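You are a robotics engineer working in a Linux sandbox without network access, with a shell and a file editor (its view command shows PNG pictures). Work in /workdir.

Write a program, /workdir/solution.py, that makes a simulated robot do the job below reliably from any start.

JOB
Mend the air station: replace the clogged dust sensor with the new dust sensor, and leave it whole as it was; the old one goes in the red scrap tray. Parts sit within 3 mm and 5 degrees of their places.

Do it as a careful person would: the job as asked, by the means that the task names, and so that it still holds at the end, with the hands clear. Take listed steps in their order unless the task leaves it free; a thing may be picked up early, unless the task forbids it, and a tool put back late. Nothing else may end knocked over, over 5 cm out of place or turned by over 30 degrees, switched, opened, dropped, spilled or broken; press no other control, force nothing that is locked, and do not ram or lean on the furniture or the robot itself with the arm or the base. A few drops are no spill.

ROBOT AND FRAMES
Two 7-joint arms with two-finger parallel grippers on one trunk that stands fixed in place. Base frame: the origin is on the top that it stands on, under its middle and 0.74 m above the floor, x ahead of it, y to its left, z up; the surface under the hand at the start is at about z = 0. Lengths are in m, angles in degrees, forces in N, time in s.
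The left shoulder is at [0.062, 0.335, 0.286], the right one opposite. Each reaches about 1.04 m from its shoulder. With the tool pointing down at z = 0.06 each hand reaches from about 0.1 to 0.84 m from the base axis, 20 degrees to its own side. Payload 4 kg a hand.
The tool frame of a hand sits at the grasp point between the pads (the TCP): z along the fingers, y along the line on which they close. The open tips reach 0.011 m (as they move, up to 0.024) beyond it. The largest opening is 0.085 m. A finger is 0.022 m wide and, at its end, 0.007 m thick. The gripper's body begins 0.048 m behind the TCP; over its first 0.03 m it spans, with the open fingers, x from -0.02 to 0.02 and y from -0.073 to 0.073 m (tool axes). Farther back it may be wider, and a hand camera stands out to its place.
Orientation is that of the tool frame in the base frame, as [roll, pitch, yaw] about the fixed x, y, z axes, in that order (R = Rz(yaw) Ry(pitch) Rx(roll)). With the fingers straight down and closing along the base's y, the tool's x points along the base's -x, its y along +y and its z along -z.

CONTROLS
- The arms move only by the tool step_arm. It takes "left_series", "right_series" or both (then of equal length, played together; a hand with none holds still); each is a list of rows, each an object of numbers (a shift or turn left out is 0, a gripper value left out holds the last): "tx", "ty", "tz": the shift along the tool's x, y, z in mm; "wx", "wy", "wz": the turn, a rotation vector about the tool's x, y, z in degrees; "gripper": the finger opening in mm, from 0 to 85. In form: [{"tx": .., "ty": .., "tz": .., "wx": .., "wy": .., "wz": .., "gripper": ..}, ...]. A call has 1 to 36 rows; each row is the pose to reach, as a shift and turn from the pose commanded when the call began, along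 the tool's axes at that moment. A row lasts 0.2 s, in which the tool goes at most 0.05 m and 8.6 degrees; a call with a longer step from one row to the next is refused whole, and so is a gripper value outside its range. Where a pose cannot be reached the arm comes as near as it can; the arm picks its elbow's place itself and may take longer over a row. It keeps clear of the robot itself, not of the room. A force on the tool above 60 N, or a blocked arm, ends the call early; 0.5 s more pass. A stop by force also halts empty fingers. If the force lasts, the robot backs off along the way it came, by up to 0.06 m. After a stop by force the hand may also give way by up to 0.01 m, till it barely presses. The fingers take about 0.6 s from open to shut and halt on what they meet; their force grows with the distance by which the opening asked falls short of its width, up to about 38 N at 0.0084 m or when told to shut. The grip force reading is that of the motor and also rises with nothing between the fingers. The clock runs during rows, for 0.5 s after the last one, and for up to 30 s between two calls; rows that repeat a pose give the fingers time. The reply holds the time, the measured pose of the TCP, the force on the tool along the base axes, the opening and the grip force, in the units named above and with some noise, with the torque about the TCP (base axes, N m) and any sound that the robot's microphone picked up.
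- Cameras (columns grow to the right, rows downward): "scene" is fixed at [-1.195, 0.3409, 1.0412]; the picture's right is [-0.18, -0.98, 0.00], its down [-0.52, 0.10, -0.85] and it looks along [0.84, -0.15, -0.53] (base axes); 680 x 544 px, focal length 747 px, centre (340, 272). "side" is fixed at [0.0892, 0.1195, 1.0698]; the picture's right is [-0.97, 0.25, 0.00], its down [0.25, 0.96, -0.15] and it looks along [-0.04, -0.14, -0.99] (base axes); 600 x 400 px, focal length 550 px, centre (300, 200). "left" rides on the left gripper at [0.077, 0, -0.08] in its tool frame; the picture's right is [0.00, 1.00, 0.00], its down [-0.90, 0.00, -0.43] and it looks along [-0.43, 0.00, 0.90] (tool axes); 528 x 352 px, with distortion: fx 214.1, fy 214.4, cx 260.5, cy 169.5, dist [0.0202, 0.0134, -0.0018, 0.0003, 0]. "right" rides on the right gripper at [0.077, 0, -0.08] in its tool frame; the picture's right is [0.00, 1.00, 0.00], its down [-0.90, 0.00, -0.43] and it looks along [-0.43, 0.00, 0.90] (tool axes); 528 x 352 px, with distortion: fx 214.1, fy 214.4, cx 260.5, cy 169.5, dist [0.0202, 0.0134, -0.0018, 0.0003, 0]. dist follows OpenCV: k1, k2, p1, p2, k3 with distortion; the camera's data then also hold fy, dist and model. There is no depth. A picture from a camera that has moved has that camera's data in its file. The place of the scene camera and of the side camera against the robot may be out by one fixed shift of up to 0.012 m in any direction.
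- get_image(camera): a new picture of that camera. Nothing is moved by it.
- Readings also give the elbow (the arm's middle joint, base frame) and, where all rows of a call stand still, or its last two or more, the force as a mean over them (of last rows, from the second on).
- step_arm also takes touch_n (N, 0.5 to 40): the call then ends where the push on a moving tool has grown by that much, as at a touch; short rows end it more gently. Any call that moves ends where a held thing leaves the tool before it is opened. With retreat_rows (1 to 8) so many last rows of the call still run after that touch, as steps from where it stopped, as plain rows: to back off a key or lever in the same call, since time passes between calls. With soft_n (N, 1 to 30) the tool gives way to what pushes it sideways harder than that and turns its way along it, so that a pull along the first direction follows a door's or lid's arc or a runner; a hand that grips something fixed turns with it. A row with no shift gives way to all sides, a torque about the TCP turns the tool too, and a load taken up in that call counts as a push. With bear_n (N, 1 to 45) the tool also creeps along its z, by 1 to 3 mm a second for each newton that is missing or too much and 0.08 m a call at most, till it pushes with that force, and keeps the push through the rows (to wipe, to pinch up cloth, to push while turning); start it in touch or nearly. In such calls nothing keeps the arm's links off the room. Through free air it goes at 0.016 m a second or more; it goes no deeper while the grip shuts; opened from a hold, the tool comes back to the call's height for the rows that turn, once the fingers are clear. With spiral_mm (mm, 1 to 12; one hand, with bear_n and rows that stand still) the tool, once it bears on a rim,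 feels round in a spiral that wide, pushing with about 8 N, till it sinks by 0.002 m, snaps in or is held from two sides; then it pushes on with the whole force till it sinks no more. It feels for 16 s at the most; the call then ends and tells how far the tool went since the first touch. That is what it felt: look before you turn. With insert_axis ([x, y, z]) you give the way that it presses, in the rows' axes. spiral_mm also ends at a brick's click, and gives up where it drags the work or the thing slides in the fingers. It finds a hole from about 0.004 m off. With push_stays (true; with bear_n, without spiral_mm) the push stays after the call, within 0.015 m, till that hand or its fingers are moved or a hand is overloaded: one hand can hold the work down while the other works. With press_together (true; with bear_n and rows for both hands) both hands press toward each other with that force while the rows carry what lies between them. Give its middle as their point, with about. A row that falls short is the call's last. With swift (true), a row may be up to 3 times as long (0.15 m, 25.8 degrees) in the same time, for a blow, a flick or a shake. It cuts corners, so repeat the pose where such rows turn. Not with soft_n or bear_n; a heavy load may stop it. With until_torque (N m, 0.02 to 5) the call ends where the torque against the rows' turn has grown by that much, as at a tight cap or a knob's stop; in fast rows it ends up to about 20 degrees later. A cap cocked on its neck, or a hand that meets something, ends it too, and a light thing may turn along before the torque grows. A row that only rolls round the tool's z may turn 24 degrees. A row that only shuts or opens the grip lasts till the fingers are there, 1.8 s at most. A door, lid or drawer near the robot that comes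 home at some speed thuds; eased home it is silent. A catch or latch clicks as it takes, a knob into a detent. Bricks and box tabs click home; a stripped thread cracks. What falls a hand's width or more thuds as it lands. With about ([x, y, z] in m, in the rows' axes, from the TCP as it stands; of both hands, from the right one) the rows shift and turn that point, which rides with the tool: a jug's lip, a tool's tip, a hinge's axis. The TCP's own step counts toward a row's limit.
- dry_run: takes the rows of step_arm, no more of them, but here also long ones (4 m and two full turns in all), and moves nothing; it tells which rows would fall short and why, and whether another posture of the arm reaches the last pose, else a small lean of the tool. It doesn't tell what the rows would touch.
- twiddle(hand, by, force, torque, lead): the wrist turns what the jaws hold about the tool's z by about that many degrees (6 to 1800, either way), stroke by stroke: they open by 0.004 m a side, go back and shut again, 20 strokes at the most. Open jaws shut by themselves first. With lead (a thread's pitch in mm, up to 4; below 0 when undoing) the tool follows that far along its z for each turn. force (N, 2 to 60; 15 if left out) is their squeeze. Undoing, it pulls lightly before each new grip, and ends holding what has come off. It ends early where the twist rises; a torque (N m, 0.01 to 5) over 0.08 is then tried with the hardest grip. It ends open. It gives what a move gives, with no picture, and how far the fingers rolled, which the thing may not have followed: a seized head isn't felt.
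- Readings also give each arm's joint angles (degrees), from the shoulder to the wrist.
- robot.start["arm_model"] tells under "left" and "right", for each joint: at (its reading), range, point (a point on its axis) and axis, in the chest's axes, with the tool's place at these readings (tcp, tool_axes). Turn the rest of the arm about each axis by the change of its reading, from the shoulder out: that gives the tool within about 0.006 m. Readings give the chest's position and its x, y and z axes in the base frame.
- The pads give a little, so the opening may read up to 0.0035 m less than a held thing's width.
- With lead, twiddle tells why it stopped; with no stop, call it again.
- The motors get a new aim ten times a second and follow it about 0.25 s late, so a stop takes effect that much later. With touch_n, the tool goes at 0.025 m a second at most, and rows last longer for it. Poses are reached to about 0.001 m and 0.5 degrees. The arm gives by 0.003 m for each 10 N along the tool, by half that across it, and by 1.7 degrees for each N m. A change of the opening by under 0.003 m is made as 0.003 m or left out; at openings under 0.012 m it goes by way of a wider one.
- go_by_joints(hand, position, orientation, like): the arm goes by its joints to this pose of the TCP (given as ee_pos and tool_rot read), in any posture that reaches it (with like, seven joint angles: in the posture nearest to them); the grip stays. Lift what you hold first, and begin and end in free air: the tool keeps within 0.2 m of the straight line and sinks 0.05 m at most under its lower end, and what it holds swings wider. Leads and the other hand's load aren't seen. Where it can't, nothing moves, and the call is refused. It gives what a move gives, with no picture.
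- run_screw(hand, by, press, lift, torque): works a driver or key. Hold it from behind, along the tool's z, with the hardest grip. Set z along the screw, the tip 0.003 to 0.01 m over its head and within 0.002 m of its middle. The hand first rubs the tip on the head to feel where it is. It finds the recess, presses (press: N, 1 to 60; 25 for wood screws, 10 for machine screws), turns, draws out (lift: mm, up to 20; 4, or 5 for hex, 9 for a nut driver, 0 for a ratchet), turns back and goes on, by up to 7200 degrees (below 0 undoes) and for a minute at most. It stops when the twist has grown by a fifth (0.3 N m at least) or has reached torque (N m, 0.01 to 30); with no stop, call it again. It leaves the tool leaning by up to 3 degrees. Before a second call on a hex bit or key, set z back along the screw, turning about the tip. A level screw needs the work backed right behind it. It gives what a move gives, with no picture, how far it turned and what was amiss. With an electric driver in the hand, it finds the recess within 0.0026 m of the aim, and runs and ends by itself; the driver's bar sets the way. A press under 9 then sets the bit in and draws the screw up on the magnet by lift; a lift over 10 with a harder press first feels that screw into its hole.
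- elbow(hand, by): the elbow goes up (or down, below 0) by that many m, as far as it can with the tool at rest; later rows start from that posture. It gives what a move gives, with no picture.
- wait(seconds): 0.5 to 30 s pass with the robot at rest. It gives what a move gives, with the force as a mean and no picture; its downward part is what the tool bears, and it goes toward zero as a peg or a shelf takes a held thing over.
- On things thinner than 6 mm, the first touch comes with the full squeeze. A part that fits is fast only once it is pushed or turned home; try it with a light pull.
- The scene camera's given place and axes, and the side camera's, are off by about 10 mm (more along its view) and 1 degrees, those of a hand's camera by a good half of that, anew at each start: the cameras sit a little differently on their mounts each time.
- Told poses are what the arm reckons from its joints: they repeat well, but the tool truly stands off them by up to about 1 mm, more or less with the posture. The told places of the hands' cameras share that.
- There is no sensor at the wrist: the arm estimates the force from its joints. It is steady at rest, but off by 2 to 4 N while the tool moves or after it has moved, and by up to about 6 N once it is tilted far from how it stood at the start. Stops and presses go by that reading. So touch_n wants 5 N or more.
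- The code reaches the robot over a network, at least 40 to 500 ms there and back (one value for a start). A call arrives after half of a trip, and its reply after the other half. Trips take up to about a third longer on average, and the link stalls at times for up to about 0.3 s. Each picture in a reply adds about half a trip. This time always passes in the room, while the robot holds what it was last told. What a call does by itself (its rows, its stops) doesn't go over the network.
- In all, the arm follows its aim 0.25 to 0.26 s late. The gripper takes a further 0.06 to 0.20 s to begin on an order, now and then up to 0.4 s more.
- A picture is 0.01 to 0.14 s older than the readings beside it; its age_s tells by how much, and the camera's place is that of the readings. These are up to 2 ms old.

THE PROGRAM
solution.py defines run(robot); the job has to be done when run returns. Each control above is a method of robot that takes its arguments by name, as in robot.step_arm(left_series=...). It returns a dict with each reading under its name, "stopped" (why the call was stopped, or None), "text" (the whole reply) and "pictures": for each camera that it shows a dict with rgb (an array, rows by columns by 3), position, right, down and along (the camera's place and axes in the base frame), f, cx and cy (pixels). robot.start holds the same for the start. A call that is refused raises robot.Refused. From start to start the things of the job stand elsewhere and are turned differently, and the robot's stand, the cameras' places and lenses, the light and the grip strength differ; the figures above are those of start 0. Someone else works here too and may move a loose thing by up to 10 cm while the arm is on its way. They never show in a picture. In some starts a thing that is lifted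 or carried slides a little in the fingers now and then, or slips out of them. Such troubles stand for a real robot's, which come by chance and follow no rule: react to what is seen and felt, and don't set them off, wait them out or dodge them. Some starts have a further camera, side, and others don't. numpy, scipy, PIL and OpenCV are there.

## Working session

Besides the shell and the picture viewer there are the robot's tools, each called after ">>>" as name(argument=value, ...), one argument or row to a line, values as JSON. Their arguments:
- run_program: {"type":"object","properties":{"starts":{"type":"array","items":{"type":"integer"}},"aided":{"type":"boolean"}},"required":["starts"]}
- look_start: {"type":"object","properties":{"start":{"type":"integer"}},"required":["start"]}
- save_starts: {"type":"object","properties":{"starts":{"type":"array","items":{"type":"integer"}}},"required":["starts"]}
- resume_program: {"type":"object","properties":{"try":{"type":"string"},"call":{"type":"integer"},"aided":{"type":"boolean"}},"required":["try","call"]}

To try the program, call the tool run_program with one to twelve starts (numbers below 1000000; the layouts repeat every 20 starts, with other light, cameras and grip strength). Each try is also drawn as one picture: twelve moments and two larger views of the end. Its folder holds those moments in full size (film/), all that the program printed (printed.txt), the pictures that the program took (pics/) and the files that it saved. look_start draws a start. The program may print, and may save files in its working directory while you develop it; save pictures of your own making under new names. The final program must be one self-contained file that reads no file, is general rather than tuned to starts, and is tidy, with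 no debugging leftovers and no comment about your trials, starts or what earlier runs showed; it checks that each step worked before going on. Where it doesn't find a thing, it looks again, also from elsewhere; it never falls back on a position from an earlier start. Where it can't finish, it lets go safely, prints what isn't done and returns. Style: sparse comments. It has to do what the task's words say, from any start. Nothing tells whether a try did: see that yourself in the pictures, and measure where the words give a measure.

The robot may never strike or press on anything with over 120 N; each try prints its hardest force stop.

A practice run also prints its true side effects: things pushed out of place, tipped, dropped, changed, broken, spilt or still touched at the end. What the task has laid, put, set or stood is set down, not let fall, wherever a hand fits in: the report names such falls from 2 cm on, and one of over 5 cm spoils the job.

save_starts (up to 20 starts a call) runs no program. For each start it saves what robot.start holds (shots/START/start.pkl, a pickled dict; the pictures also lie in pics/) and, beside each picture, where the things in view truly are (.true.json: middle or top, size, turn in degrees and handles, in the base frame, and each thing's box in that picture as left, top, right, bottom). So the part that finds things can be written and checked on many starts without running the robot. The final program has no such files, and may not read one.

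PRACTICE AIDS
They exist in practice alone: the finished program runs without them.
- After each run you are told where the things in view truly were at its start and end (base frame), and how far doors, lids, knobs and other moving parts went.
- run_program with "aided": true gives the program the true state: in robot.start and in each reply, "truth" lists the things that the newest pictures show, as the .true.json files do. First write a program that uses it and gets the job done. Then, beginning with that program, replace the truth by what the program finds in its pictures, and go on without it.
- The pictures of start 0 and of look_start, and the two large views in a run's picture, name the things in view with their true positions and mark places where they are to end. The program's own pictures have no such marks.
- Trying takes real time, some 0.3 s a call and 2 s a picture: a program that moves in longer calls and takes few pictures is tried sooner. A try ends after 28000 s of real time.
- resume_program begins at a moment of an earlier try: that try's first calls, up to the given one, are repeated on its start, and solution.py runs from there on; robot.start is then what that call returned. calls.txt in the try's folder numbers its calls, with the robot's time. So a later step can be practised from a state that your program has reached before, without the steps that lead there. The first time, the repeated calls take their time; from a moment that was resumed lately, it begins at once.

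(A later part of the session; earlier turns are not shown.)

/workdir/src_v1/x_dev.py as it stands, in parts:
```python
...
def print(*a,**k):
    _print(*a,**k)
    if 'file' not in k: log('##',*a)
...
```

View /tmp/slip.png

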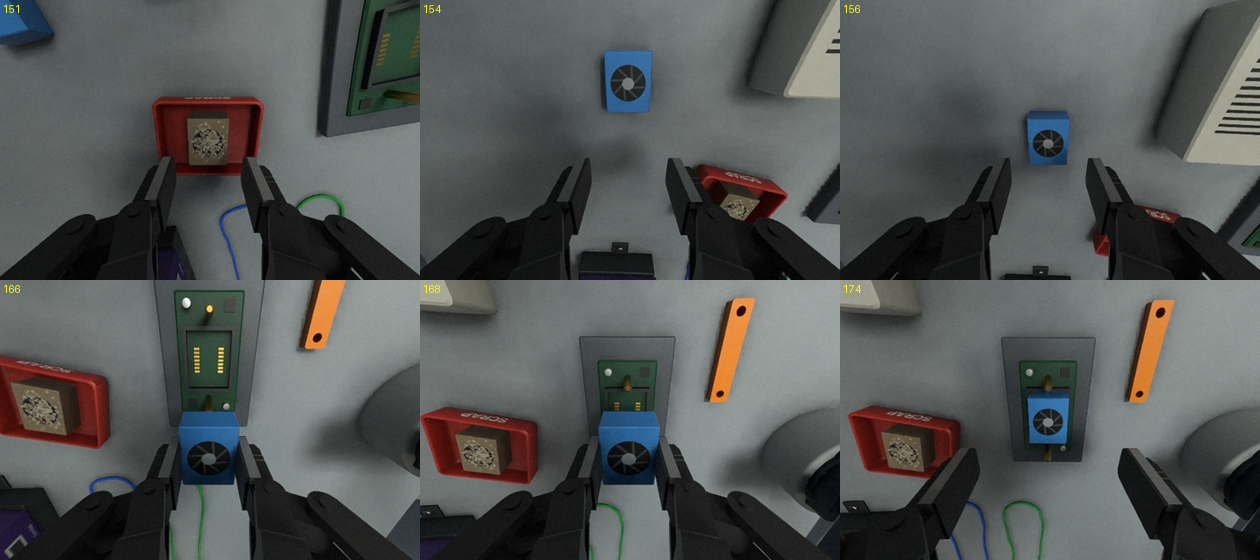

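>>> run_program(
  starts=[31430,31431,31432,31433,31434,31435,31436,31437,31438,31439],
)

```text
start 31430: the program ran to its end; ended at 340 s after 217 calls; force stops 0; side effects: none; picture: runs/047_start31430/film.png
truly, at the start (base frame, m): air station base middle [0.316, 0.093, 0.024], turned -104.0 degrees; new dust sensor middle [0.147, 0.201, 0.011], turned -88.0 degrees; air station hood middle [0.316, 0.093, 0.032], turned -104.0 degrees; red scrap tray top [0.237, -0.059, 0.004], turned 70.0 degrees; green plug middle [0.478, 0.391, 0.006], turned -45.0 degrees; green plug middle [0.447, 0.422, 0.006], turned -45.0 degrees; orange power switch middle [0.576, 0.242, 0.089], slid to 0.0 (shut 0.0, open 0.016); blue plug middle [0.511, 0.358, 0.006], turned -45.0 degrees; red plug middle [0.55, 0.462, 0.006], turned 135.0 degrees; red plug middle [0.519, 0.493, 0.006], turned 135.0 degrees; yellow plug middle [0.582, 0.429, 0.006], turned 135.0 degrees; blue plug middle [0.542, 0.327, 0.006], turned -45.0 degrees; yellow plug middle [0.613, 0.398, 0.006], turned 135.0 degrees; green patch lead middle [0.374, 0.317, 0.003]; blue patch lead middle [0.437, 0.253, 0.003]; scrap tray middle [0.237, -0.059, 0.011], turned 70.0 degrees
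truly, at the end (base frame, m): air station base middle [0.316, 0.093, 0.024], turned -104.0 degrees; new dust sensor middle [0.316, 0.093, 0.026], turned -104.0 degrees; air station hood middle [0.316, 0.093, 0.032], turned -104.0 degrees; clogged dust sensor middle [0.238, -0.058, 0.015], turned -49.0 degrees; red scrap tray top [0.237, -0.059, 0.004], turned 70.0 degrees; scrap tray middle [0.237, -0.059, 0.011], turned 70.0 degrees; green patch lead middle [0.374, 0.317, 0.003]; orange power switch middle [0.576, 0.242, 0.089], slid to 0.0 (shut 0.0, open 0.016); blue patch lead middle [0.437, 0.253, 0.003]; green plug middle [0.447, 0.422, 0.006], turned -45.0 degrees; blue plug middle [0.542, 0.327, 0.006], turned -45.0 degrees; yellow plug middle [0.613, 0.398, 0.006], turned 135.0 degrees; patch chart middle [0.78, 0.161, 0.187], turned -135.0 degrees
truly, parts that move: orange power switch slides from 0 (shut) to 16 (open) mm: 0 at the start, 0 to 0 on the way, 0 at the end
The air station is mended.

start 31431: the program ran to its end; ended at 304 s after 203 calls; force stops 0; side effects: none; picture: runs/047_start31431/film.png
truly, at the start (base frame, m): air station base middle [0.238, -0.12, 0.024], turned -68.0 degrees; new dust sensor middle [0.273, 0.059, 0.011], turned 122.0 degrees; air station hood middle [0.238, -0.12, 0.032], turned -68.0 degrees; red scrap tray top [0.386, -0.203, 0.004], turned 3.0 degrees; orange power switch middle [0.436, 0.279, 0.089], slid to 0.0 (shut 0.0, open 0.016); scrap tray middle [0.386, -0.203, 0.011], turned 3.0 degrees; patch chart middle [0.637, 0.365, 0.187], turned -90.0 degrees; blue patch lead middle [0.33, 0.188, 0.003]
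truly, at the end (base frame, m): air station base middle [0.238, -0.12, 0.024], turned -68.0 degrees; new dust sensor middle [0.238, -0.12, 0.026], turned 112.0 degrees; air station hood middle [0.238, -0.12, 0.032], turned -69.0 degrees; clogged dust sensor middle [0.386, -0.203, 0.015], turned -57.0 degrees; red scrap tray top [0.386, -0.203, 0.004], turned 3.0 degrees; scrap tray middle [0.386, -0.203, 0.011], turned 3.0 degrees; green patch lead middle [0.24, 0.188, 0.003]; blue patch lead middle [0.33, 0.188, 0.003]; orange power switch middle [0.436, 0.279, 0.089], slid to 0.0 (shut 0.0, open 0.016)
truly, parts that move: orange power switch slides from 0 (shut) to 16 (open) mm: 0 at the start, 0 to 0 on the way, 0 at the end
The air station is mended.

start 31432: the program ran to its end; ended at 365 s after 217 calls; force stops 0; side effects: none; picture: runs/047_start31432/film.png
truly, at the start (base frame, m): air station base middle [0.193, 0.137, 0.024], turned -180.0 degrees; new dust sensor middle [0.319, 0.032, 0.011], turned -124.0 degrees; air station hood middle [0.193, 0.137, 0.032], turned -180.0 degrees; red scrap tray top [0.257, -0.055, 0.004], turned 28.0 degrees; green plug middle [0.447, 0.422, 0.006], turned -45.0 degrees; green plug middle [0.478, 0.391, 0.006], turned -45.0 degrees; red plug middle [0.519, 0.493, 0.006], turned 135.0 degrees; blue plug middle [0.511, 0.358, 0.006], turned -45.0 degrees; red plug middle [0.55, 0.462, 0.006], turned 135.0 degrees; scrap tray middle [0.257, -0.055, 0.011], turned 28.0 degrees; yellow plug middle [0.582, 0.429, 0.006], turned 135.0 degrees; orange power switch middle [0.576, 0.242, 0.089], slid to 0.0 (shut 0.0, open 0.016); blue plug middle [0.542, 0.327, 0.006], turned -45.0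 degrees; green patch lead middle [0.374, 0.317, 0.003]; yellow plug middle [0.613, 0.398, 0.006], turned 135.0 degrees; blue patch lead middle [0.437, 0.253, 0.003]
truly, at the end (base frame, m): air station base middle [0.193, 0.136, 0.024], turned -179.0 degrees; new dust sensor middle [0.194, 0.136, 0.026], turned -179.0 degrees; air station hood middle [0.193, 0.136, 0.032], turned -179.0 degrees; clogged dust sensor middle [0.257, -0.054, 0.015], turned 149.0 degrees; red scrap tray top [0.257, -0.055, 0.004], turned 28.0 degrees; green patch lead middle [0.374, 0.317, 0.003]; blue patch lead middle [0.437, 0.253, 0.003]; green plug middle [0.478, 0.391, 0.006], turned -45.0 degrees; green plug middle [0.447, 0.422, 0.006], turned -45.0 degrees; blue plug middle [0.511, 0.358, 0.006], turned -45.0 degrees; orange power switch middle [0.576, 0.242, 0.089], slid to 0.0 (shut 0.0, open 0.016); blue plug middle [0.542, 0.327, 0.006], turned -45.0 degrees; red plug middle [0.519, 0.493, 0.006], turned 135.0 degrees; scrap tray middle [0.257, -0.055, 0.011], turned 28.0 degrees; patch chart middle [0.78, 0.161, 0.187], turned -135.0 degrees
truly, parts that move: orange power switch slides from 0 (shut) to 16 (open) mm: 0 at the start, 0 to 0 on the way, 0 at the end
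The air station is mended.

start 31433: the program ran to its end; ended at 359 s after 234 calls; force stops 0; side effects: none; picture: runs/047_start31433/film.png
truly, at the start (base frame, m): air station base middle [0.376, 0.01, 0.024], turned -71.0 degrees; new dust sensor middle [0.177, -0.161, 0.011], turned -159.0 degrees; air station hood middle [0.376, 0.01, 0.032], turned -71.0 degrees; red scrap tray top [0.39, -0.17, 0.004], turned 48.0 degrees; orange power switch middle [0.436, 0.279, 0.089], slid to 0.0 (shut 0.0, open 0.016); blue patch lead middle [0.33, 0.188, 0.003]; scrap tray middle [0.39, -0.17, 0.011], turned 48.0 degrees; green patch lead middle [0.24, 0.188, 0.003]; patch chart middle [0.637, 0.365, 0.187], turned -90.0 degrees; blue plug middle [0.352, 0.315, 0.006], turned 0.0 degrees; blue plug middle [0.308, 0.315, 0.006], turned 0.0 degrees; green plug middle [0.262, 0.315, 0.006], turned 0.0 degrees; green plug middle [0.218, 0.315, 0.006], turned 0.0 degrees; yellow plug middle [0.352, 0.416, 0.006], turned -180.0 degrees; yellow plug middle [0.308, 0.416, 0.006], turned -180.0 degrees
truly, at the end (base frame, m): air station base middle [0.376, 0.01, 0.024], turned -71.0 degrees; new dust sensor middle [0.376, 0.01, 0.026], turned -71.0 degrees; air station hood middle [0.376, 0.01, 0.032], turned -71.0 degrees; clogged dust sensor middle [0.39, -0.17, 0.015], turned -73.0 degrees; red scrap tray top [0.39, -0.17, 0.004], turned 48.0 degrees; blue patch lead middle [0.33, 0.188, 0.003]; scrap tray middle [0.39, -0.17, 0.011], turned 48.0 degrees; green patch lead middle [0.24, 0.188, 0.003]; blue plug middle [0.352, 0.315, 0.006], turned 0.0 degrees; blue plug middle [0.308, 0.315, 0.006], turned 0.0 degrees; green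 plug middle [0.262, 0.315, 0.006], turned 0.0 degrees; green plug middle [0.218, 0.315, 0.006], turned 0.0 degrees; patch chart middle [0.637, 0.365, 0.187], turned -90.0 degrees; yellow plug middle [0.352, 0.416, 0.006], turned -180.0 degrees; yellow plug middle [0.308, 0.416, 0.006], turned -180.0 degrees; red plug middle [0.262, 0.416, 0.006], turned -180.0 degrees
truly, parts that move: orange power switch slides from 0 (shut) to 16 (open) mm: 0 at the start, 0 to 0 on the way, 0 at the end
The air station is mended.

start 31434: the program ran to its end; ended at 617 s after 328 calls; force stops 0; side effects: none; picture: runs/047_start31434/film.png
truly, at the start (base frame, m): air station base middle [0.317, -0.043, 0.024], turned -87.0 degrees; new dust sensor middle [0.237, -0.221, 0.011], turned -75.0 degrees; air station hood middle [0.317, -0.043, 0.032], turned -87.0 degrees; red scrap tray top [0.44, -0.112, 0.004], turned -90.0 degrees; orange power switch middle [0.436, 0.279, 0.089], slid to 0.0 (shut 0.0, open 0.016); scrap tray middle [0.44, -0.112, 0.011], turned -90.0 degrees; patch chart middle [0.637, 0.365, 0.187], turned -90.0 degrees; blue patch lead middle [0.33, 0.188, 0.003]
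truly, at the end (base frame, m): air station base middle [0.317, -0.043, 0.024], turned -87.0 degrees; new dust sensor middle [0.317, -0.043, 0.026], turned -87.0 degrees; air station hood middle [0.317, -0.043, 0.032], turned -87.0 degrees; clogged dust sensor middle [0.44, -0.111, 0.015], turned -30.0 degrees; red scrap tray top [0.44, -0.112, 0.004], turned -90.0 degrees; scrap tray middle [0.44, -0.112, 0.011], turned -90.0 degrees; blue patch lead middle [0.33, 0.188, 0.003]; green patch lead middle [0.24, 0.188, 0.003]; orange power switch middle [0.436, 0.279, 0.089], slid to 0.0 (shut 0.0, open 0.016); blue plug middle [0.352, 0.315, 0.006], turned 0.0 degrees; blue plug middle [0.308, 0.315, 0.006], turned 0.0 degrees; green plug middle [0.262, 0.315, 0.006], turned 0.0 degrees; green plug middle [0.218, 0.315, 0.006], turned 0.0 degrees
truly, parts that move: orange power switch slides from 0 (shut) to 16 (open) mm: 0 at the start, 0 to 0 on the way, 0 at the end
Trouble: the new sensor left the fingers.
The air station is mended.

start 31435: the program ran to its end; ended at 447 s after 267 calls; force stops 0; side effects: none; picture: runs/047_start31435/film.png
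truly, at the start (base frame, m): air station base middle [0.211, 0.144, 0.024], turned -135.0 degrees; new dust sensor middle [0.166, -0.013, 0.011], turned 122.0 degrees; air station hood middle [0.211, 0.144, 0.032], turned -135.0 degrees; red scrap tray top [0.257, -0.054, 0.004], turned 66.0 degrees; red plug middle [0.483, 0.458, 0.006], turned 135.0 degrees; green plug middle [0.412, 0.386, 0.006], turned -45.0 degrees; red plug middle [0.515, 0.427, 0.006], turned 135.0 degrees; scrap tray middle [0.257, -0.054, 0.011], turned 66.0 degrees; green plug middle [0.443, 0.355, 0.006], turned -45.0 degrees; yellow plug middle [0.547, 0.394, 0.006], turned 135.0 degrees; blue plug middle [0.476, 0.323, 0.006], turned -45.0 degrees; orange power switch middle [0.541, 0.207, 0.089], slid to 0.0 (shut 0.0, open 0.016); yellow plug middle [0.578, 0.363, 0.006], turned 135.0 degrees; blue plug middle [0.507, 0.292, 0.006], turned -45.0 degrees; blue patch lead middle [0.402, 0.218, 0.003]; green patch lead middle [0.338, 0.281, 0.003]
truly, at the end (base frame, m): air station base middle [0.21, 0.144, 0.024], turned -135.0 degrees; new dust sensor middle [0.21, 0.145, 0.026], turned -135.0 degrees; air station hood middle [0.21, 0.144, 0.032], turned -134.0 degrees; clogged dust sensor middle [0.257, -0.054, 0.015], turned -174.0 degrees; red scrap tray top [0.257, -0.054, 0.004], turned 66.0 degrees; green patch lead middle [0.338, 0.281, 0.003]; green plug middle [0.412, 0.386, 0.006], turned -45.0 degrees; green plug middle [0.443, 0.355, 0.006], turned -45.0 degrees; blue plug middle [0.476, 0.323, 0.006], turned -45.0 degrees; blue patch lead middle [0.402, 0.218, 0.003]; blue plug middle [0.507, 0.292, 0.006], turned -45.0 degrees; orange power switch middle [0.541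, 0.207, 0.089], slid to 0.0 (shut 0.0, open 0.016); red plug middle [0.483, 0.458, 0.006], turned 135.0 degrees; red plug middle [0.515, 0.427, 0.006], turned 135.0 degrees; yellow plug middle [0.547, 0.394, 0.006], turned 135.0 degrees; scrap tray middle [0.257, -0.054, 0.011], turned 66.0 degrees
truly, parts that move: orange power switch slides from 0 (shut) to 16 (open) mm: 0 at the start, 0 to 0 on the way, 0 at the end
Trouble: the new sensor left the fingers.
The air station is mended.

start 31436: the program ran to its end; ended at 437 s after 245 calls; force stops 0; side effects: none; picture: runs/047_start31436/film.png
truly, at the start (base frame, m): air station base middle [0.277, -0.009, 0.024], turned -97.0 degrees; new dust sensor middle [0.407, 0.05, 0.011], turned -42.0 degrees; air station hood middle [0.277, -0.009, 0.032], turned -97.0 degrees; red scrap tray top [0.427, -0.162, 0.004], turned -42.0 degrees; orange power switch middle [0.436, 0.279, 0.089], slid to 0.0 (shut 0.0, open 0.016); scrap tray middle [0.427, -0.162, 0.011], turned -42.0 degrees; blue patch lead middle [0.33, 0.188, 0.003]; patch chart middle [0.637, 0.365, 0.187], turned -90.0 degrees; blue plug middle [0.352, 0.315, 0.006], turned 0.0 degrees; green patch lead middle [0.24, 0.188, 0.003]; blue plug middle [0.308, 0.315, 0.006], turned 0.0 degrees; green plug middle [0.262, 0.315, 0.006], turned 0.0 degrees; green plug middle [0.218, 0.315, 0.006], turned 0.0 degrees; yellow plug middle [0.352, 0.416, 0.006], turned -180.0 degrees; yellow plug middle [0.308, 0.416, 0.006], turned -180.0 degrees
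truly, at the end (base frame, m): air station base middle [0.276, -0.01, 0.024], turned -97.0 degrees; new dust sensor middle [0.276, -0.01, 0.026], turned -97.0 degrees; air station hood middle [0.276, -0.01, 0.032], turned -97.0 degrees; clogged dust sensor middle [0.426, -0.162, 0.015], turned -102.0 degrees; red scrap tray top [0.427, -0.162, 0.004], turned -42.0 degrees; blue patch lead middle [0.33, 0.188, 0.003]; green patch lead middle [0.24, 0.188, 0.003]; scrap tray middle [0.427, -0.162, 0.011], turned -42.0 degrees; orange power switch middle [0.436, 0.279, 0.089], slid to 0.0 (shut 0.0, open 0.016); blue plug middle [0.308, 0.315, 0.006], turned 0.0 degrees; green plug middle [0.262, 0.315, 0.006], turned 0.0 degrees; blue plug middle [0.352, 0.315, 0.006], turned 0.0 degrees; green plug middle [0.218, 0.315, 0.006], turned 0.0 degrees; yellow plug middle [0.308, 0.416, 0.006], turned -180.0 degrees; red plug middle [0.262, 0.416, 0.006], turned -180.0 degrees; yellow plug middle [0.352, 0.416, 0.006], turned -180.0 degrees
truly, parts that move: orange power switch slides from 0 (shut) to 16 (open) mm: 0 at the start, 0 to 0 on the way, 0 at the end
The air station is mended.

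start 31437: the program ran to its end; ended at 323 s after 208 calls; force stops 0; side effects: none; picture: runs/047_start31437/film.png
truly, at the start (base frame, m): air station base middle [0.185, 0.116, 0.024], turned -111.0 degrees; new dust sensor middle [0.143, -0.057, 0.011], turned -155.0 degrees; air station hood middle [0.185, 0.116, 0.032], turned -111.0 degrees; red scrap tray top [0.308, 0.03, 0.004], turned 3.0 degrees; red plug middle [0.483, 0.458, 0.006], turned 135.0 degrees; green plug middle [0.412, 0.386, 0.006], turned -45.0 degrees; red plug middle [0.514, 0.427, 0.006], turned 135.0 degrees; green plug middle [0.443, 0.355, 0.006], turned -45.0 degrees; yellow plug middle [0.547, 0.394, 0.006], turned 135.0 degrees; blue plug middle [0.476, 0.323, 0.006], turned -45.0 degrees; orange power switch middle [0.541, 0.207, 0.089], slid to 0.0 (shut 0.0, open 0.016); yellow plug middle [0.578, 0.363, 0.006], turned 135.0 degrees; blue plug middle [0.507, 0.292, 0.006], turned -45.0 degrees; scrap tray middle [0.308, 0.03, 0.011], turned 3.0 degrees; green patch lead middle [0.338, 0.282, 0.003]; blue patch lead middle [0.402, 0.218, 0.003]
truly, at the end (base frame, m): air station base middle [0.186, 0.116, 0.024], turned -111.0 degrees; new dust sensor middle [0.186, 0.115, 0.026], turned -111.0 degrees; air station hood middle [0.186, 0.116, 0.032], turned -111.0 degrees; clogged dust sensor middle [0.307, 0.029, 0.015], turned -117.0 degrees; red scrap tray top [0.308, 0.03, 0.004], turned 3.0 degrees; orange t-shirt middle [-0.273, -0.1, 0.026], its own corners (two of the hem, then the upper outer ends) [[-0.28, -0.082, 0.001], [-0.297, -0.148, 0.001], [-0.308, -0.189, 0.005], [-0.268, -0.002, 0.001]], the middle of its top edge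 [-0.354, -0.182, 0.001], 24% lying open; scrap tray middle [0.308, 0.03, 0.011], turned 3.0 degrees; green patch lead middle [0.338, 0.282, 0.003]; blue patch lead middle [0.402, 0.218, 0.003]; folded orange t-shirt middle [-0.467, -0.318, 0.031], turned -134.0 degrees; folded orange t-shirt middle [-0.457, -0.322, 0.01], turned -136.0 degrees; orange power switch middle [0.541, 0.207, 0.089], slid to 0.0 (shut 0.0, open 0.016); green plug middle [0.443, 0.355, 0.006], turned -45.0 degrees; green plug middle [0.412, 0.386, 0.006], turned -45.0 degrees; blue plug middle [0.476, 0.323, 0.006], turned -45.0 degrees
truly, parts that move: orange power switch slides from 0 (shut) to 16 (open) mm: 0 at the start, 0 to 0 on the way, 0 at the end
The air station is mended.

start 31438: the program ran to its end; ended at 456 s after 253 calls; force stops 0; side effects: none; picture: runs/047_start31438/film.png
truly, at the start (base frame, m): air station base middle [0.333, 0.069, 0.024], turned -164.0 degrees; new dust sensor middle [0.082, 0.068, 0.011], turned 143.0 degrees; air station hood middle [0.333, 0.069, 0.032], turned -164.0 degrees; red scrap tray top [0.221, -0.057, 0.004], turned 155.0 degrees; orange power switch middle [0.576, 0.242, 0.089], slid to 0.0 (shut 0.0, open 0.016); green plug middle [0.478, 0.391, 0.006], turned -45.0 degrees; blue plug middle [0.511, 0.358, 0.006], turned -45.0 degrees; green plug middle [0.447, 0.422, 0.006], turned -45.0 degrees; blue plug middle [0.542, 0.327, 0.006], turned -45.0 degrees; green patch lead middle [0.374, 0.317, 0.003]; blue patch lead middle [0.437, 0.253, 0.003]; red plug middle [0.55, 0.462, 0.006], turned 135.0 degrees; yellow plug middle [0.582, 0.429, 0.006], turned 135.0 degrees; red plug middle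 [0.519, 0.493, 0.006], turned 135.0 degrees; yellow plug middle [0.613, 0.398, 0.006], turned 135.0 degrees; patch chart middle [0.78, 0.161, 0.187], turned -135.0 degrees
truly, at the end (base frame, m): air station base middle [0.333, 0.07, 0.024], turned -164.0 degrees; new dust sensor middle [0.333, 0.07, 0.026], turned 16.0 degrees; air station hood middle [0.333, 0.07, 0.032], turned -164.0 degrees; clogged dust sensor middle [0.221, -0.056, 0.015], turned -144.0 degrees; red scrap tray top [0.221, -0.057, 0.004], turned 155.0 degrees; scrap tray middle [0.221, -0.057, 0.011], turned 155.0 degrees; blue patch lead middle [0.437, 0.253, 0.003]; green patch lead middle [0.374, 0.317, 0.003]; orange power switch middle [0.576, 0.242, 0.089], slid to 0.0 (shut 0.0, open 0.016); green plug middle [0.478, 0.391, 0.006], turned -45.0 degrees; green plug middle [0.447, 0.422, 0.006], turned -45.0 degrees; red plug middle [0.55, 0.462, 0.006], turned 135.0 degrees; red plug middle [0.519, 0.493, 0.006], turned 135.0 degrees; yellow plug middle [0.582, 0.429, 0.006], turned 135.0 degrees; yellow plug middle [0.613, 0.398, 0.006], turned 135.0 degrees
truly, parts that move: orange power switch slides from 0 (shut) to 16 (open) mm: 0 at the start, 0 to 0 on the way, 0 at the end
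The air station is mended.

start 31439: the program ran to its end; ended at 402 s after 249 calls; force stops 0; side effects: none; picture: runs/047_start31439/film.png
truly, at the start (base frame, m): air station base middle [0.22, 0.111, 0.024], turned -126.0 degrees; new dust sensor middle [0.135, 0.011, 0.011], turned -101.0 degrees; air station hood middle [0.22, 0.111, 0.032], turned -126.0 degrees; red scrap tray top [0.33, 0.04, 0.004], turned 42.0 degrees; red plug middle [0.515, 0.427, 0.006], turned 135.0 degrees; yellow plug middle [0.547, 0.394, 0.006], turned 135.0 degrees; orange power switch middle [0.541, 0.207, 0.089], slid to 0.0 (shut 0.0, open 0.016); red plug middle [0.483, 0.458, 0.006], turned 135.0 degrees; yellow plug middle [0.578, 0.363, 0.006], turned 135.0 degrees; green plug middle [0.443, 0.355, 0.006], turned -45.0 degrees; blue plug middle [0.476, 0.323, 0.006], turned -45.0 degrees; green plug middle [0.412, 0.386, 0.006], turned -45.0 degrees; blue plug middle [0.507, 0.292, 0.006], turned -45.0 degrees; scrap tray middle [0.33, 0.04, 0.011], turned 42.0 degrees; green patch lead middle [0.338, 0.281, 0.003]; blue patch lead middle [0.402, 0.218, 0.003]
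truly, at the end (base frame, m): air station base middle [0.193, 0.131, 0.024], turned -135.0 degrees; new dust sensor middle [0.193, 0.131, 0.026], turned -134.0 degrees; air station hood middle [0.193, 0.131, 0.032], turned -134.0 degrees; clogged dust sensor middle [0.33, 0.039, 0.015], turned -78.0 degrees; red scrap tray top [0.33, 0.04, 0.004], turned 42.0 degrees; green plug middle [0.443, 0.355, 0.006], turned -45.0 degrees; green plug middle [0.412, 0.386, 0.006], turned -45.0 degrees; green patch lead middle [0.338, 0.281, 0.003]; blue plug middle [0.476, 0.323, 0.006], turned -45.0 degrees; blue patch lead middle [0.402, 0.218, 0.003]; blue plug middle [0.507, 0.292, 0.006], turned -45.0 degrees; orange power switch middle [0.541, 0.207, 0.089], slid to 0.0 (shut 0.0, open 0.016); red plug middle [0.515, 0.427, 0.006], turned 135.0 degrees; red plug middle [0.483, 0.458, 0.006], turned 135.0 degrees; yellow plug middle [0.547, 0.394, 0.006], turned 135.0 degrees; scrap tray middle [0.33, 0.04, 0.011], turned 42.0 degrees
truly, parts that move: orange power switch slides from 0 (shut) to 16 (open) mm: 0 at the start, 0 to 0 on the way, 0 at the end
Trouble: the station is not to be seen where it was.
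Trouble: the station is not to be seen where it was.
The air station is mended.
```

```bash
cd /workdir && python - <<'E'
from PIL import Image,ImageDraw
import glob
fs=sorted(glob.glob('runs/047_start31439/pics/*.png'))
fs=[f for f in fs if '/000_' not in f]
print(len(fs),[f.split('/')[-1][:5] for f in fs])
W,H=264,176
for part in (0,1):
    sub=fs[part*30:part*30+30]
    o=Image.new('RGB',(6*W,5*H))
    for k,f in enumerate(sub):
        im=Image.open(f).convert('RGB').resize((W,H),Image.LANCZOS)
        ImageDraw.Draw(im).text((3,3),f.split('/')[-1][:5],fill=(255,255,0)); o.paste(im,(k%6*W,k//6*H))
    o.save(f'/tmp/seq{part}.png')
E
```

```text
58 ['001_l', '002_r', '020_l', '033_r', '038_r', '043_r', '051_r', '058_r', '062_r', '064_r', '087_r', '094_r', '096_r', '102_r', '108_r', '110_r', '117_r', '119_r', '122_r', '128_r', '131_r', '133_r', '140_r', '146_r', '148_r', '154_r', '157_r', '159_r', '167_r', '169_r', '174_r', '177_r', '182_r', '184_r', '192_r', '194_r', '198_r', '201_r', '206_r', '208_r', '217_r', '220_r', '222_r', '223_r', '226_r', '228_r', '234_r', '237_r', '241_r', '248_r', '255_r', '257_r', '264_r', '267_r', '271_r', '281_r', '286_r', '288_r']
```

View /tmp/seq0.png

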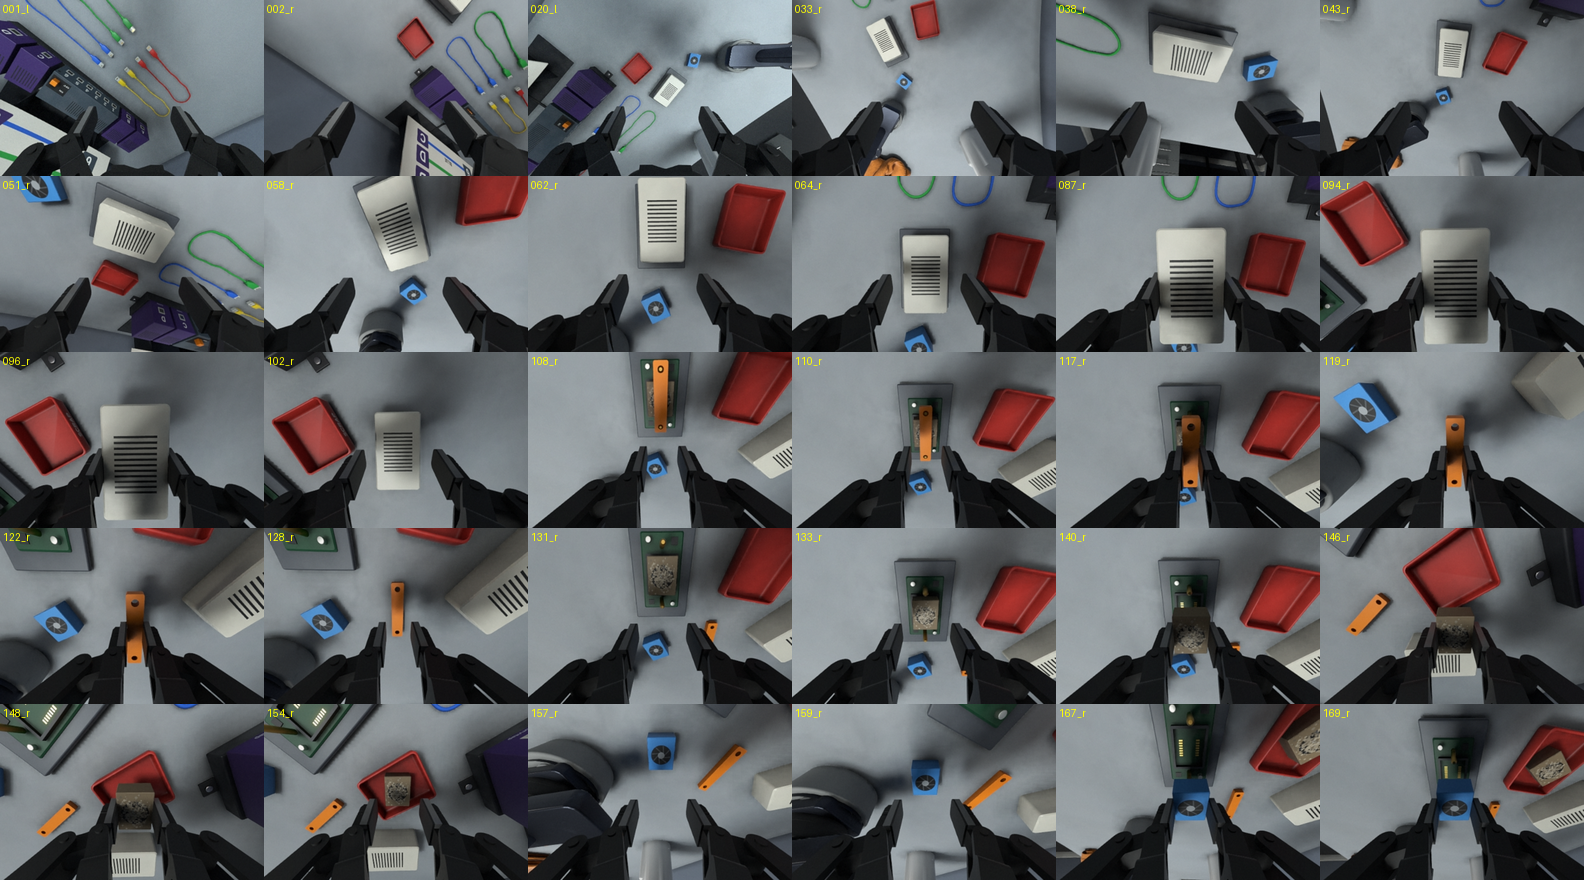

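View /tmp/seq1.png

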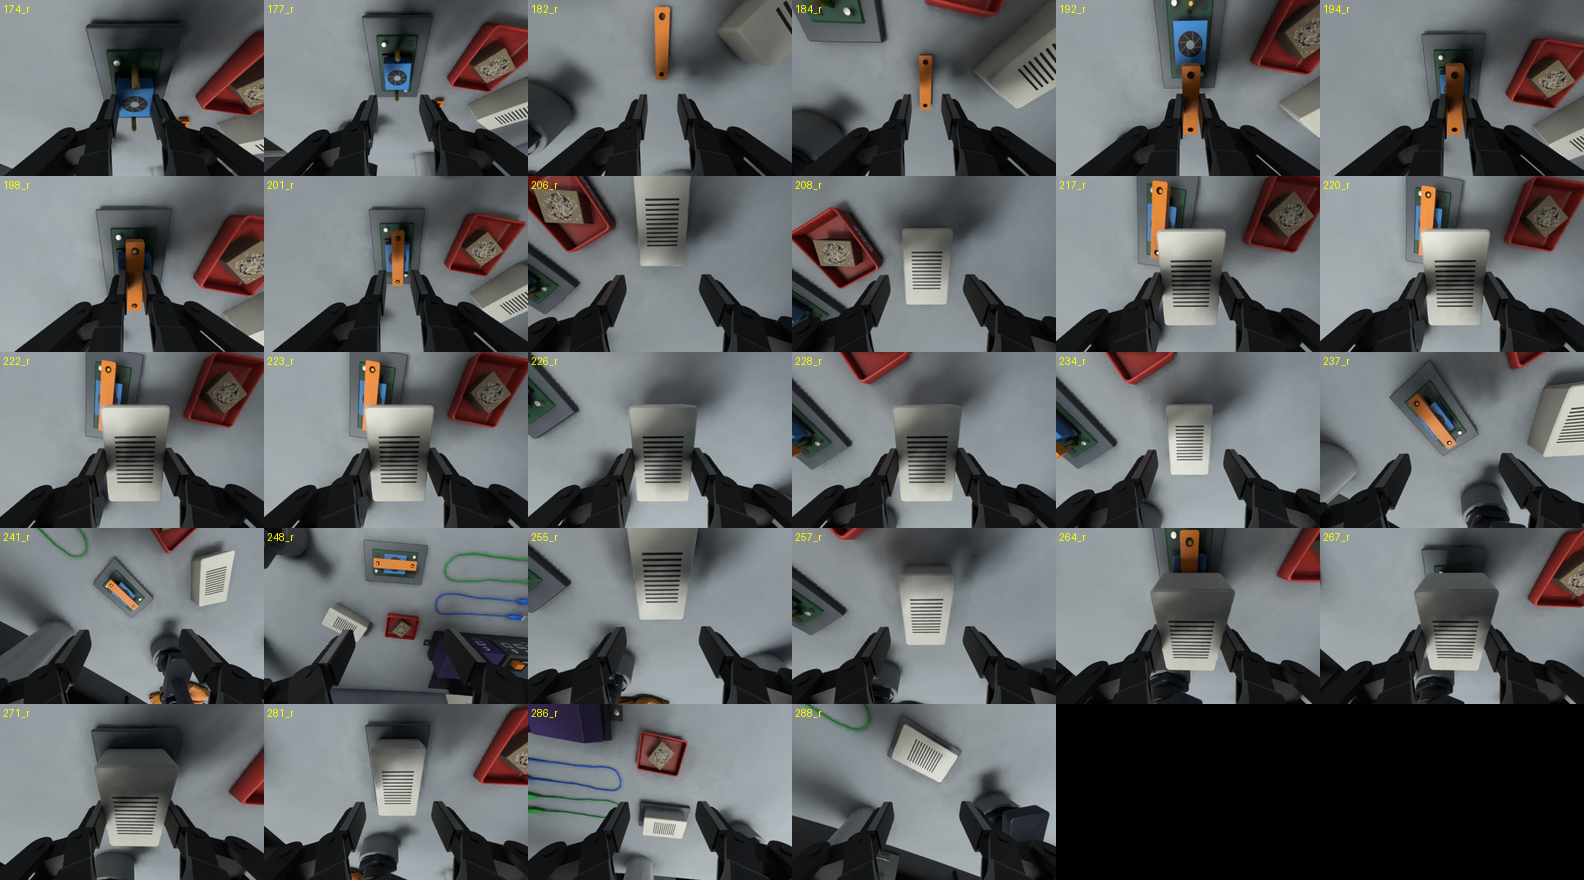

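```bash
cd /workdir && awk '/get_image/{n++} n>=39 && n<=41 {print n": "$0}' runs/047_start31439/calls.txt; cat > solution.py <<'E'
def run(robot):
    print(robot.start.get('text'))
E
```

```text
39: 173 287.2 s get_image
39: 174 289.0 s step_arm
40: 175 289.2 s get_image
40: 176 290.5 s step_arm
40: 177 293.6 s step_arm
40: 178 295.5 s step_arm
40: 179 297.0 s step_arm
40: 180 298.7 s step_arm
40: 181 301.2 s step_arm
40: 182 302.6 s step_arm
41: 183 302.8 s get_image
41: 184 304.7 s step_arm
41: 185 305.6 s step_arm
```

>>> resume_program(
  try="047_start31439",
  call=180,
)

```text
start 31439: the program ran to its end; ended at 299 s after 0 calls; force stops 0; side effects: as hood is still touched; picture: runs/048_start31439/film.png
truly, at the start (base frame, m): air station base middle [0.22, 0.111, 0.024], turned -126.0 degrees; new dust sensor middle [0.135, 0.011, 0.011], turned -101.0 degrees; air station hood middle [0.22, 0.111, 0.032], turned -126.0 degrees; red scrap tray top [0.33, 0.04, 0.004], turned 42.0 degrees; red plug middle [0.515, 0.427, 0.006], turned 135.0 degrees; yellow plug middle [0.547, 0.394, 0.006], turned 135.0 degrees; orange power switch middle [0.541, 0.207, 0.089], slid to 0.0 (shut 0.0, open 0.016); red plug middle [0.483, 0.458, 0.006], turned 135.0 degrees; yellow plug middle [0.578, 0.363, 0.006], turned 135.0 degrees; green plug middle [0.443, 0.355, 0.006], turned -45.0 degrees; blue plug middle [0.476, 0.323, 0.006], turned -45.0 degrees; green plug middle [0.412, 0.386, 0.006], turned -45.0 degrees; blue plug middle [0.507, 0.292, 0.006], turned -45.0 degrees; scrap tray middle [0.33, 0.04, 0.011], turned 42.0 degrees; green patch lead middle [0.338, 0.281, 0.003]; blue patch lead middle [0.402, 0.218, 0.003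]
truly, at the end (base frame, m): air station base middle [0.22, 0.11, 0.024], turned -126.0 degrees; new dust sensor middle [0.22, 0.11, 0.026], turned -126.0 degrees; clamp bar middle [0.22, 0.11, 0.042], turned -126.0 degrees; air station hood middle [0.339, -0.078, 0.057], turned -166.0 degrees; clogged dust sensor middle [0.33, 0.039, 0.015], turned -78.0 degrees; red scrap tray top [0.33, 0.04, 0.004], turned 42.0 degrees; scrap tray middle [0.33, 0.04, 0.011], turned 42.0 degrees; green plug middle [0.443, 0.355, 0.006], turned -45.0 degrees; green plug middle [0.412, 0.386, 0.006], turned -45.0 degrees; green patch lead middle [0.338, 0.281, 0.003]; blue plug middle [0.476, 0.323, 0.006], turned -45.0 degrees; blue patch lead middle [0.402, 0.218, 0.003]; blue plug middle [0.507, 0.292, 0.006], turned -45.0 degrees; orange power switch middle [0.541, 0.207, 0.089], slid to 0.0 (shut 0.0, open 0.016); red plug middle [0.515, 0.427, 0.006], turned 135.0 degrees; red plug middle [0.483, 0.458, 0.006], turned 135.0 degrees
truly, parts that move: orange power switch slides from 0 (shut) to 16 (open) mm: 0 at the start, 0 to 0 on the way, 0 at the end
time: 298.7
left_ee_pos: [0.3905, 0.3292, 0.179]
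left_tool_rot: [-180.0, 0.4, -0.2]
left_wrist_force: [0.0, -2.0, -0.9]
left_moment: [0.23, 0.12, 0.09]
left_opening: 0.0684
left_gripper_force: 0.0
left_joint angles: [-0.8, 13.2, -0.9, 118.0, 0.3, 49.2, 0.0]
left_elbow: [0.156, 0.3369, 0.695]
right_ee_pos: [0.3379, -0.0788, 0.081]
right_tool_rot: [-179.9, -8.0, 13.9]
right_wrist_force: [-0.5, -1.4, -3.3]
right_moment: [0.3, -0.26, 0.17]
right_opening: 0.0568
right_gripper_force: 36.7
right_joint angles: [55.0, 26.3, 12.9, 125.5, -4.9, 21.8, -25.5]
right_elbow: [0.172, -0.1789, 0.662]
right joints allow a turn about the tool's z of: [210.0, -270.0]
chest position: [-0.0001, 0.0001, 0.2858]
chest axes: [[1.0, 0.0, 0.0], [0.0, 1.0, 0.0], [0.0, 0.0, 1.0]]
```

>>> resume_program(
  try="047_start31439",
  call=181,
)

```text
start 31439: the program ran to its end; ended at 301 s after 0 calls; force stops 0; side effects: as hood is still touched; picture: runs/049_start31439/film.png
truly, at the start (base frame, m): air station base middle [0.22, 0.111, 0.024], turned -126.0 degrees; new dust sensor middle [0.135, 0.011, 0.011], turned -101.0 degrees; air station hood middle [0.22, 0.111, 0.032], turned -126.0 degrees; red scrap tray top [0.33, 0.04, 0.004], turned 42.0 degrees; red plug middle [0.515, 0.427, 0.006], turned 135.0 degrees; yellow plug middle [0.547, 0.394, 0.006], turned 135.0 degrees; orange power switch middle [0.541, 0.207, 0.089], slid to 0.0 (shut 0.0, open 0.016); red plug middle [0.483, 0.458, 0.006], turned 135.0 degrees; yellow plug middle [0.578, 0.363, 0.006], turned 135.0 degrees; green plug middle [0.443, 0.355, 0.006], turned -45.0 degrees; blue plug middle [0.476, 0.323, 0.006], turned -45.0 degrees; green plug middle [0.412, 0.386, 0.006], turned -45.0 degrees; blue plug middle [0.507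, 0.292, 0.006], turned -45.0 degrees; scrap tray middle [0.33, 0.04, 0.011], turned 42.0 degrees; green patch lead middle [0.338, 0.281, 0.003]; blue patch lead middle [0.402, 0.218, 0.003]
truly, at the end (base frame, m): air station base middle [0.22, 0.11, 0.024], turned -126.0 degrees; new dust sensor middle [0.22, 0.11, 0.026], turned -126.0 degrees; clamp bar middle [0.22, 0.11, 0.042], turned -126.0 degrees; air station hood middle [0.215, 0.041, 0.07], turned -134.0 degrees; clogged dust sensor middle [0.33, 0.039, 0.015], turned -78.0 degrees; red scrap tray top [0.33, 0.04, 0.004], turned 42.0 degrees; scrap tray middle [0.33, 0.04, 0.011], turned 42.0 degrees; green plug middle [0.443, 0.355, 0.006], turned -45.0 degrees; green plug middle [0.412, 0.386, 0.006], turned -45.0 degrees; green patch lead middle [0.338, 0.281, 0.003]; blue plug middle [0.476, 0.323, 0.006], turned -45.0 degrees; blue patch lead middle [0.402, 0.218, 0.003]; blue plug middle [0.507, 0.292, 0.006], turned -45.0 degrees; orange power switch middle [0.541, 0.207, 0.089], slid to 0.0 (shut 0.0, open 0.016); red plug middle [0.515, 0.427, 0.006], turned 135.0 degrees; red plug middle [0.483, 0.458, 0.006], turned 135.0 degrees
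truly, parts that move: orange power switch slides from 0 (shut) to 16 (open) mm: 0 at the start, 0 to 0 on the way, 0 at the end
time: 301.2
left_ee_pos: [0.3905, 0.3292, 0.1791]
left_tool_rot: [-180.0, 0.4, -0.2]
left_wrist_force: [0.0, -2.0, -0.9]
left_moment: [0.22, 0.13, 0.1]
left_opening: 0.0684
left_gripper_force: 0.0
left_joint angles: [-0.8, 13.2, -0.9, 118.0, 0.3, 49.2, 0.0]
left_elbow: [0.156, 0.3369, 0.695]
right_ee_pos: [0.2141, 0.0393, 0.0948]
right_tool_rot: [-180.0, -8.1, 46.4]
right_wrist_force: [1.1, -3.1, -1.0]
right_moment: [0.44, 0.02, 0.14]
right_opening: 0.0568
right_gripper_force: 36.7
right_joint angles: [74.8, 26.2, 6.8, 120.4, 0.2, 26.1, -22.6]
right_elbow: [0.114, -0.1509, 0.663]
right joints allow a turn about the tool's z of: [210.0, -260.0]
chest position: [-0.0001, 0.0001, 0.2858]
chest axes: [[1.0, 0.0, 0.0], [0.0, 1.0, 0.0], [0.0, 0.0, 1.0]]
```

```bash
cd /workdir && cat solution.py | head -20 && ls runs | tail -30 && sed -n 170,190p runs/047_start31439/calls.txt | cut -c1-400
```

```text
def run(robot):
    print(robot.start.get('text'))
045_start31414
045_start31415
045_start31416
045_start31417
045_start31418
045_start31419
045_start31420
045_start31421
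046_start31422
046_start31423
046_start31424
046_start31425
046_start31426
046_start31427
046_start31428
046_start31429
046_start31440
046_start31441
047_start31430
047_start31431
047_start31432
047_start31433
047_start31434
047_start31435
047_start31436
047_start31437
047_start31438
047_start31439
048_start31439
049_start31439
170 282.7 s step_arm
171 285.2 s step_arm
172 286.9 s step_arm
173 287.2 s get_image
174 289.0 s step_arm
175 289.2 s get_image
176 290.5 s step_arm
177 293.6 s step_arm
178 295.5 s step_arm
179 297.0 s step_arm
180 298.7 s step_arm
181 301.2 s step_arm
182 302.6 s step_arm
183 302.8 s get_image
184 304.7 s step_arm
185 305.6 s step_arm
186 305.8 s get_image
187 307.2 s step_arm
188 307.4 s get_image
189 308.1 s get_image
190 310.5 s step_arm
```

>>> resume_program(
  try="047_start31439",
  call=182,
)

```text
start 31439: the program ran to its end; ended at 303 s after 0 calls; force stops 0; side effects: as hood is still touched; picture: runs/050_start31439/film.png
truly, at the start (base frame, m): air station base middle [0.22, 0.111, 0.024], turned -126.0 degrees; new dust sensor middle [0.135, 0.011, 0.011], turned -101.0 degrees; air station hood middle [0.22, 0.111, 0.032], turned -126.0 degrees; red scrap tray top [0.33, 0.04, 0.004], turned 42.0 degrees; red plug middle [0.515, 0.427, 0.006], turned 135.0 degrees; yellow plug middle [0.547, 0.394, 0.006], turned 135.0 degrees; orange power switch middle [0.541, 0.207, 0.089], slid to 0.0 (shut 0.0, open 0.016); red plug middle [0.483, 0.458, 0.006], turned 135.0 degrees; yellow plug middle [0.578, 0.363, 0.006], turned 135.0 degrees; green plug middle [0.443, 0.355, 0.006], turned -45.0 degrees; blue plug middle [0.476, 0.323, 0.006], turned -45.0 degrees; green plug middle [0.412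, 0.386, 0.006], turned -45.0 degrees; blue plug middle [0.507, 0.292, 0.006], turned -45.0 degrees; scrap tray middle [0.33, 0.04, 0.011], turned 42.0 degrees; green patch lead middle [0.338, 0.281, 0.003]; blue patch lead middle [0.402, 0.218, 0.003]
truly, at the end (base frame, m): air station base middle [0.22, 0.11, 0.024], turned -126.0 degrees; new dust sensor middle [0.22, 0.11, 0.026], turned -126.0 degrees; clamp bar middle [0.22, 0.11, 0.042], turned -126.0 degrees; air station hood middle [0.187, 0.066, 0.074], turned -126.0 degrees; clogged dust sensor middle [0.33, 0.039, 0.015], turned -78.0 degrees; red scrap tray top [0.33, 0.04, 0.004], turned 42.0 degrees; scrap tray middle [0.33, 0.04, 0.011], turned 42.0 degrees; green plug middle [0.443, 0.355, 0.006], turned -45.0 degrees; green plug middle [0.412, 0.386, 0.006], turned -45.0 degrees; green patch lead middle [0.338, 0.281, 0.003]; blue plug middle [0.476, 0.323, 0.006], turned -45.0 degrees; blue patch lead middle [0.402, 0.218, 0.003]; blue plug middle [0.507, 0.292, 0.006], turned -45.0 degrees; orange power switch middle [0.541, 0.207, 0.089], slid to 0.0 (shut 0.0, open 0.016); red plug middle [0.515, 0.427, 0.006], turned 135.0 degrees; red plug middle [0.483, 0.458, 0.006], turned 135.0 degrees
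truly, parts that move: orange power switch slides from 0 (shut) to 16 (open) mm: 0 at the start, 0 to 0 on the way, 0 at the end
time: 302.6
left_ee_pos: [0.3905, 0.3292, 0.179]
left_tool_rot: [-180.0, 0.4, -0.2]
left_wrist_force: [0.2, -2.1, -0.9]
left_moment: [0.23, 0.16, 0.1]
left_opening: 0.0684
left_gripper_force: 0.0
left_joint angles: [-0.8, 13.2, -0.9, 118.0, 0.3, 49.2, 0.0]
left_elbow: [0.156, 0.3369, 0.695]
right_ee_pos: [0.1868, 0.065, 0.0979]
right_tool_rot: [-179.9, -7.8, 53.7]
right_wrist_force: [1.4, -2.5, -1.1]
right_moment: [0.26, 0.03, 0.2]
right_opening: 0.0568
right_gripper_force: 36.7
right_joint angles: [77.1, 27.1, 4.2, 117.4, 1.3, 28.2, -20.8]
right_elbow: [0.108, -0.1439, 0.66]
right joints allow a turn about the tool's z of: [210.0, -260.0]
chest position: [-0.0001, 0.0001, 0.2858]
chest axes: [[1.0, 0.0, 0.0], [0.0, 1.0, 0.0], [0.0, 0.0, 1.0]]
```

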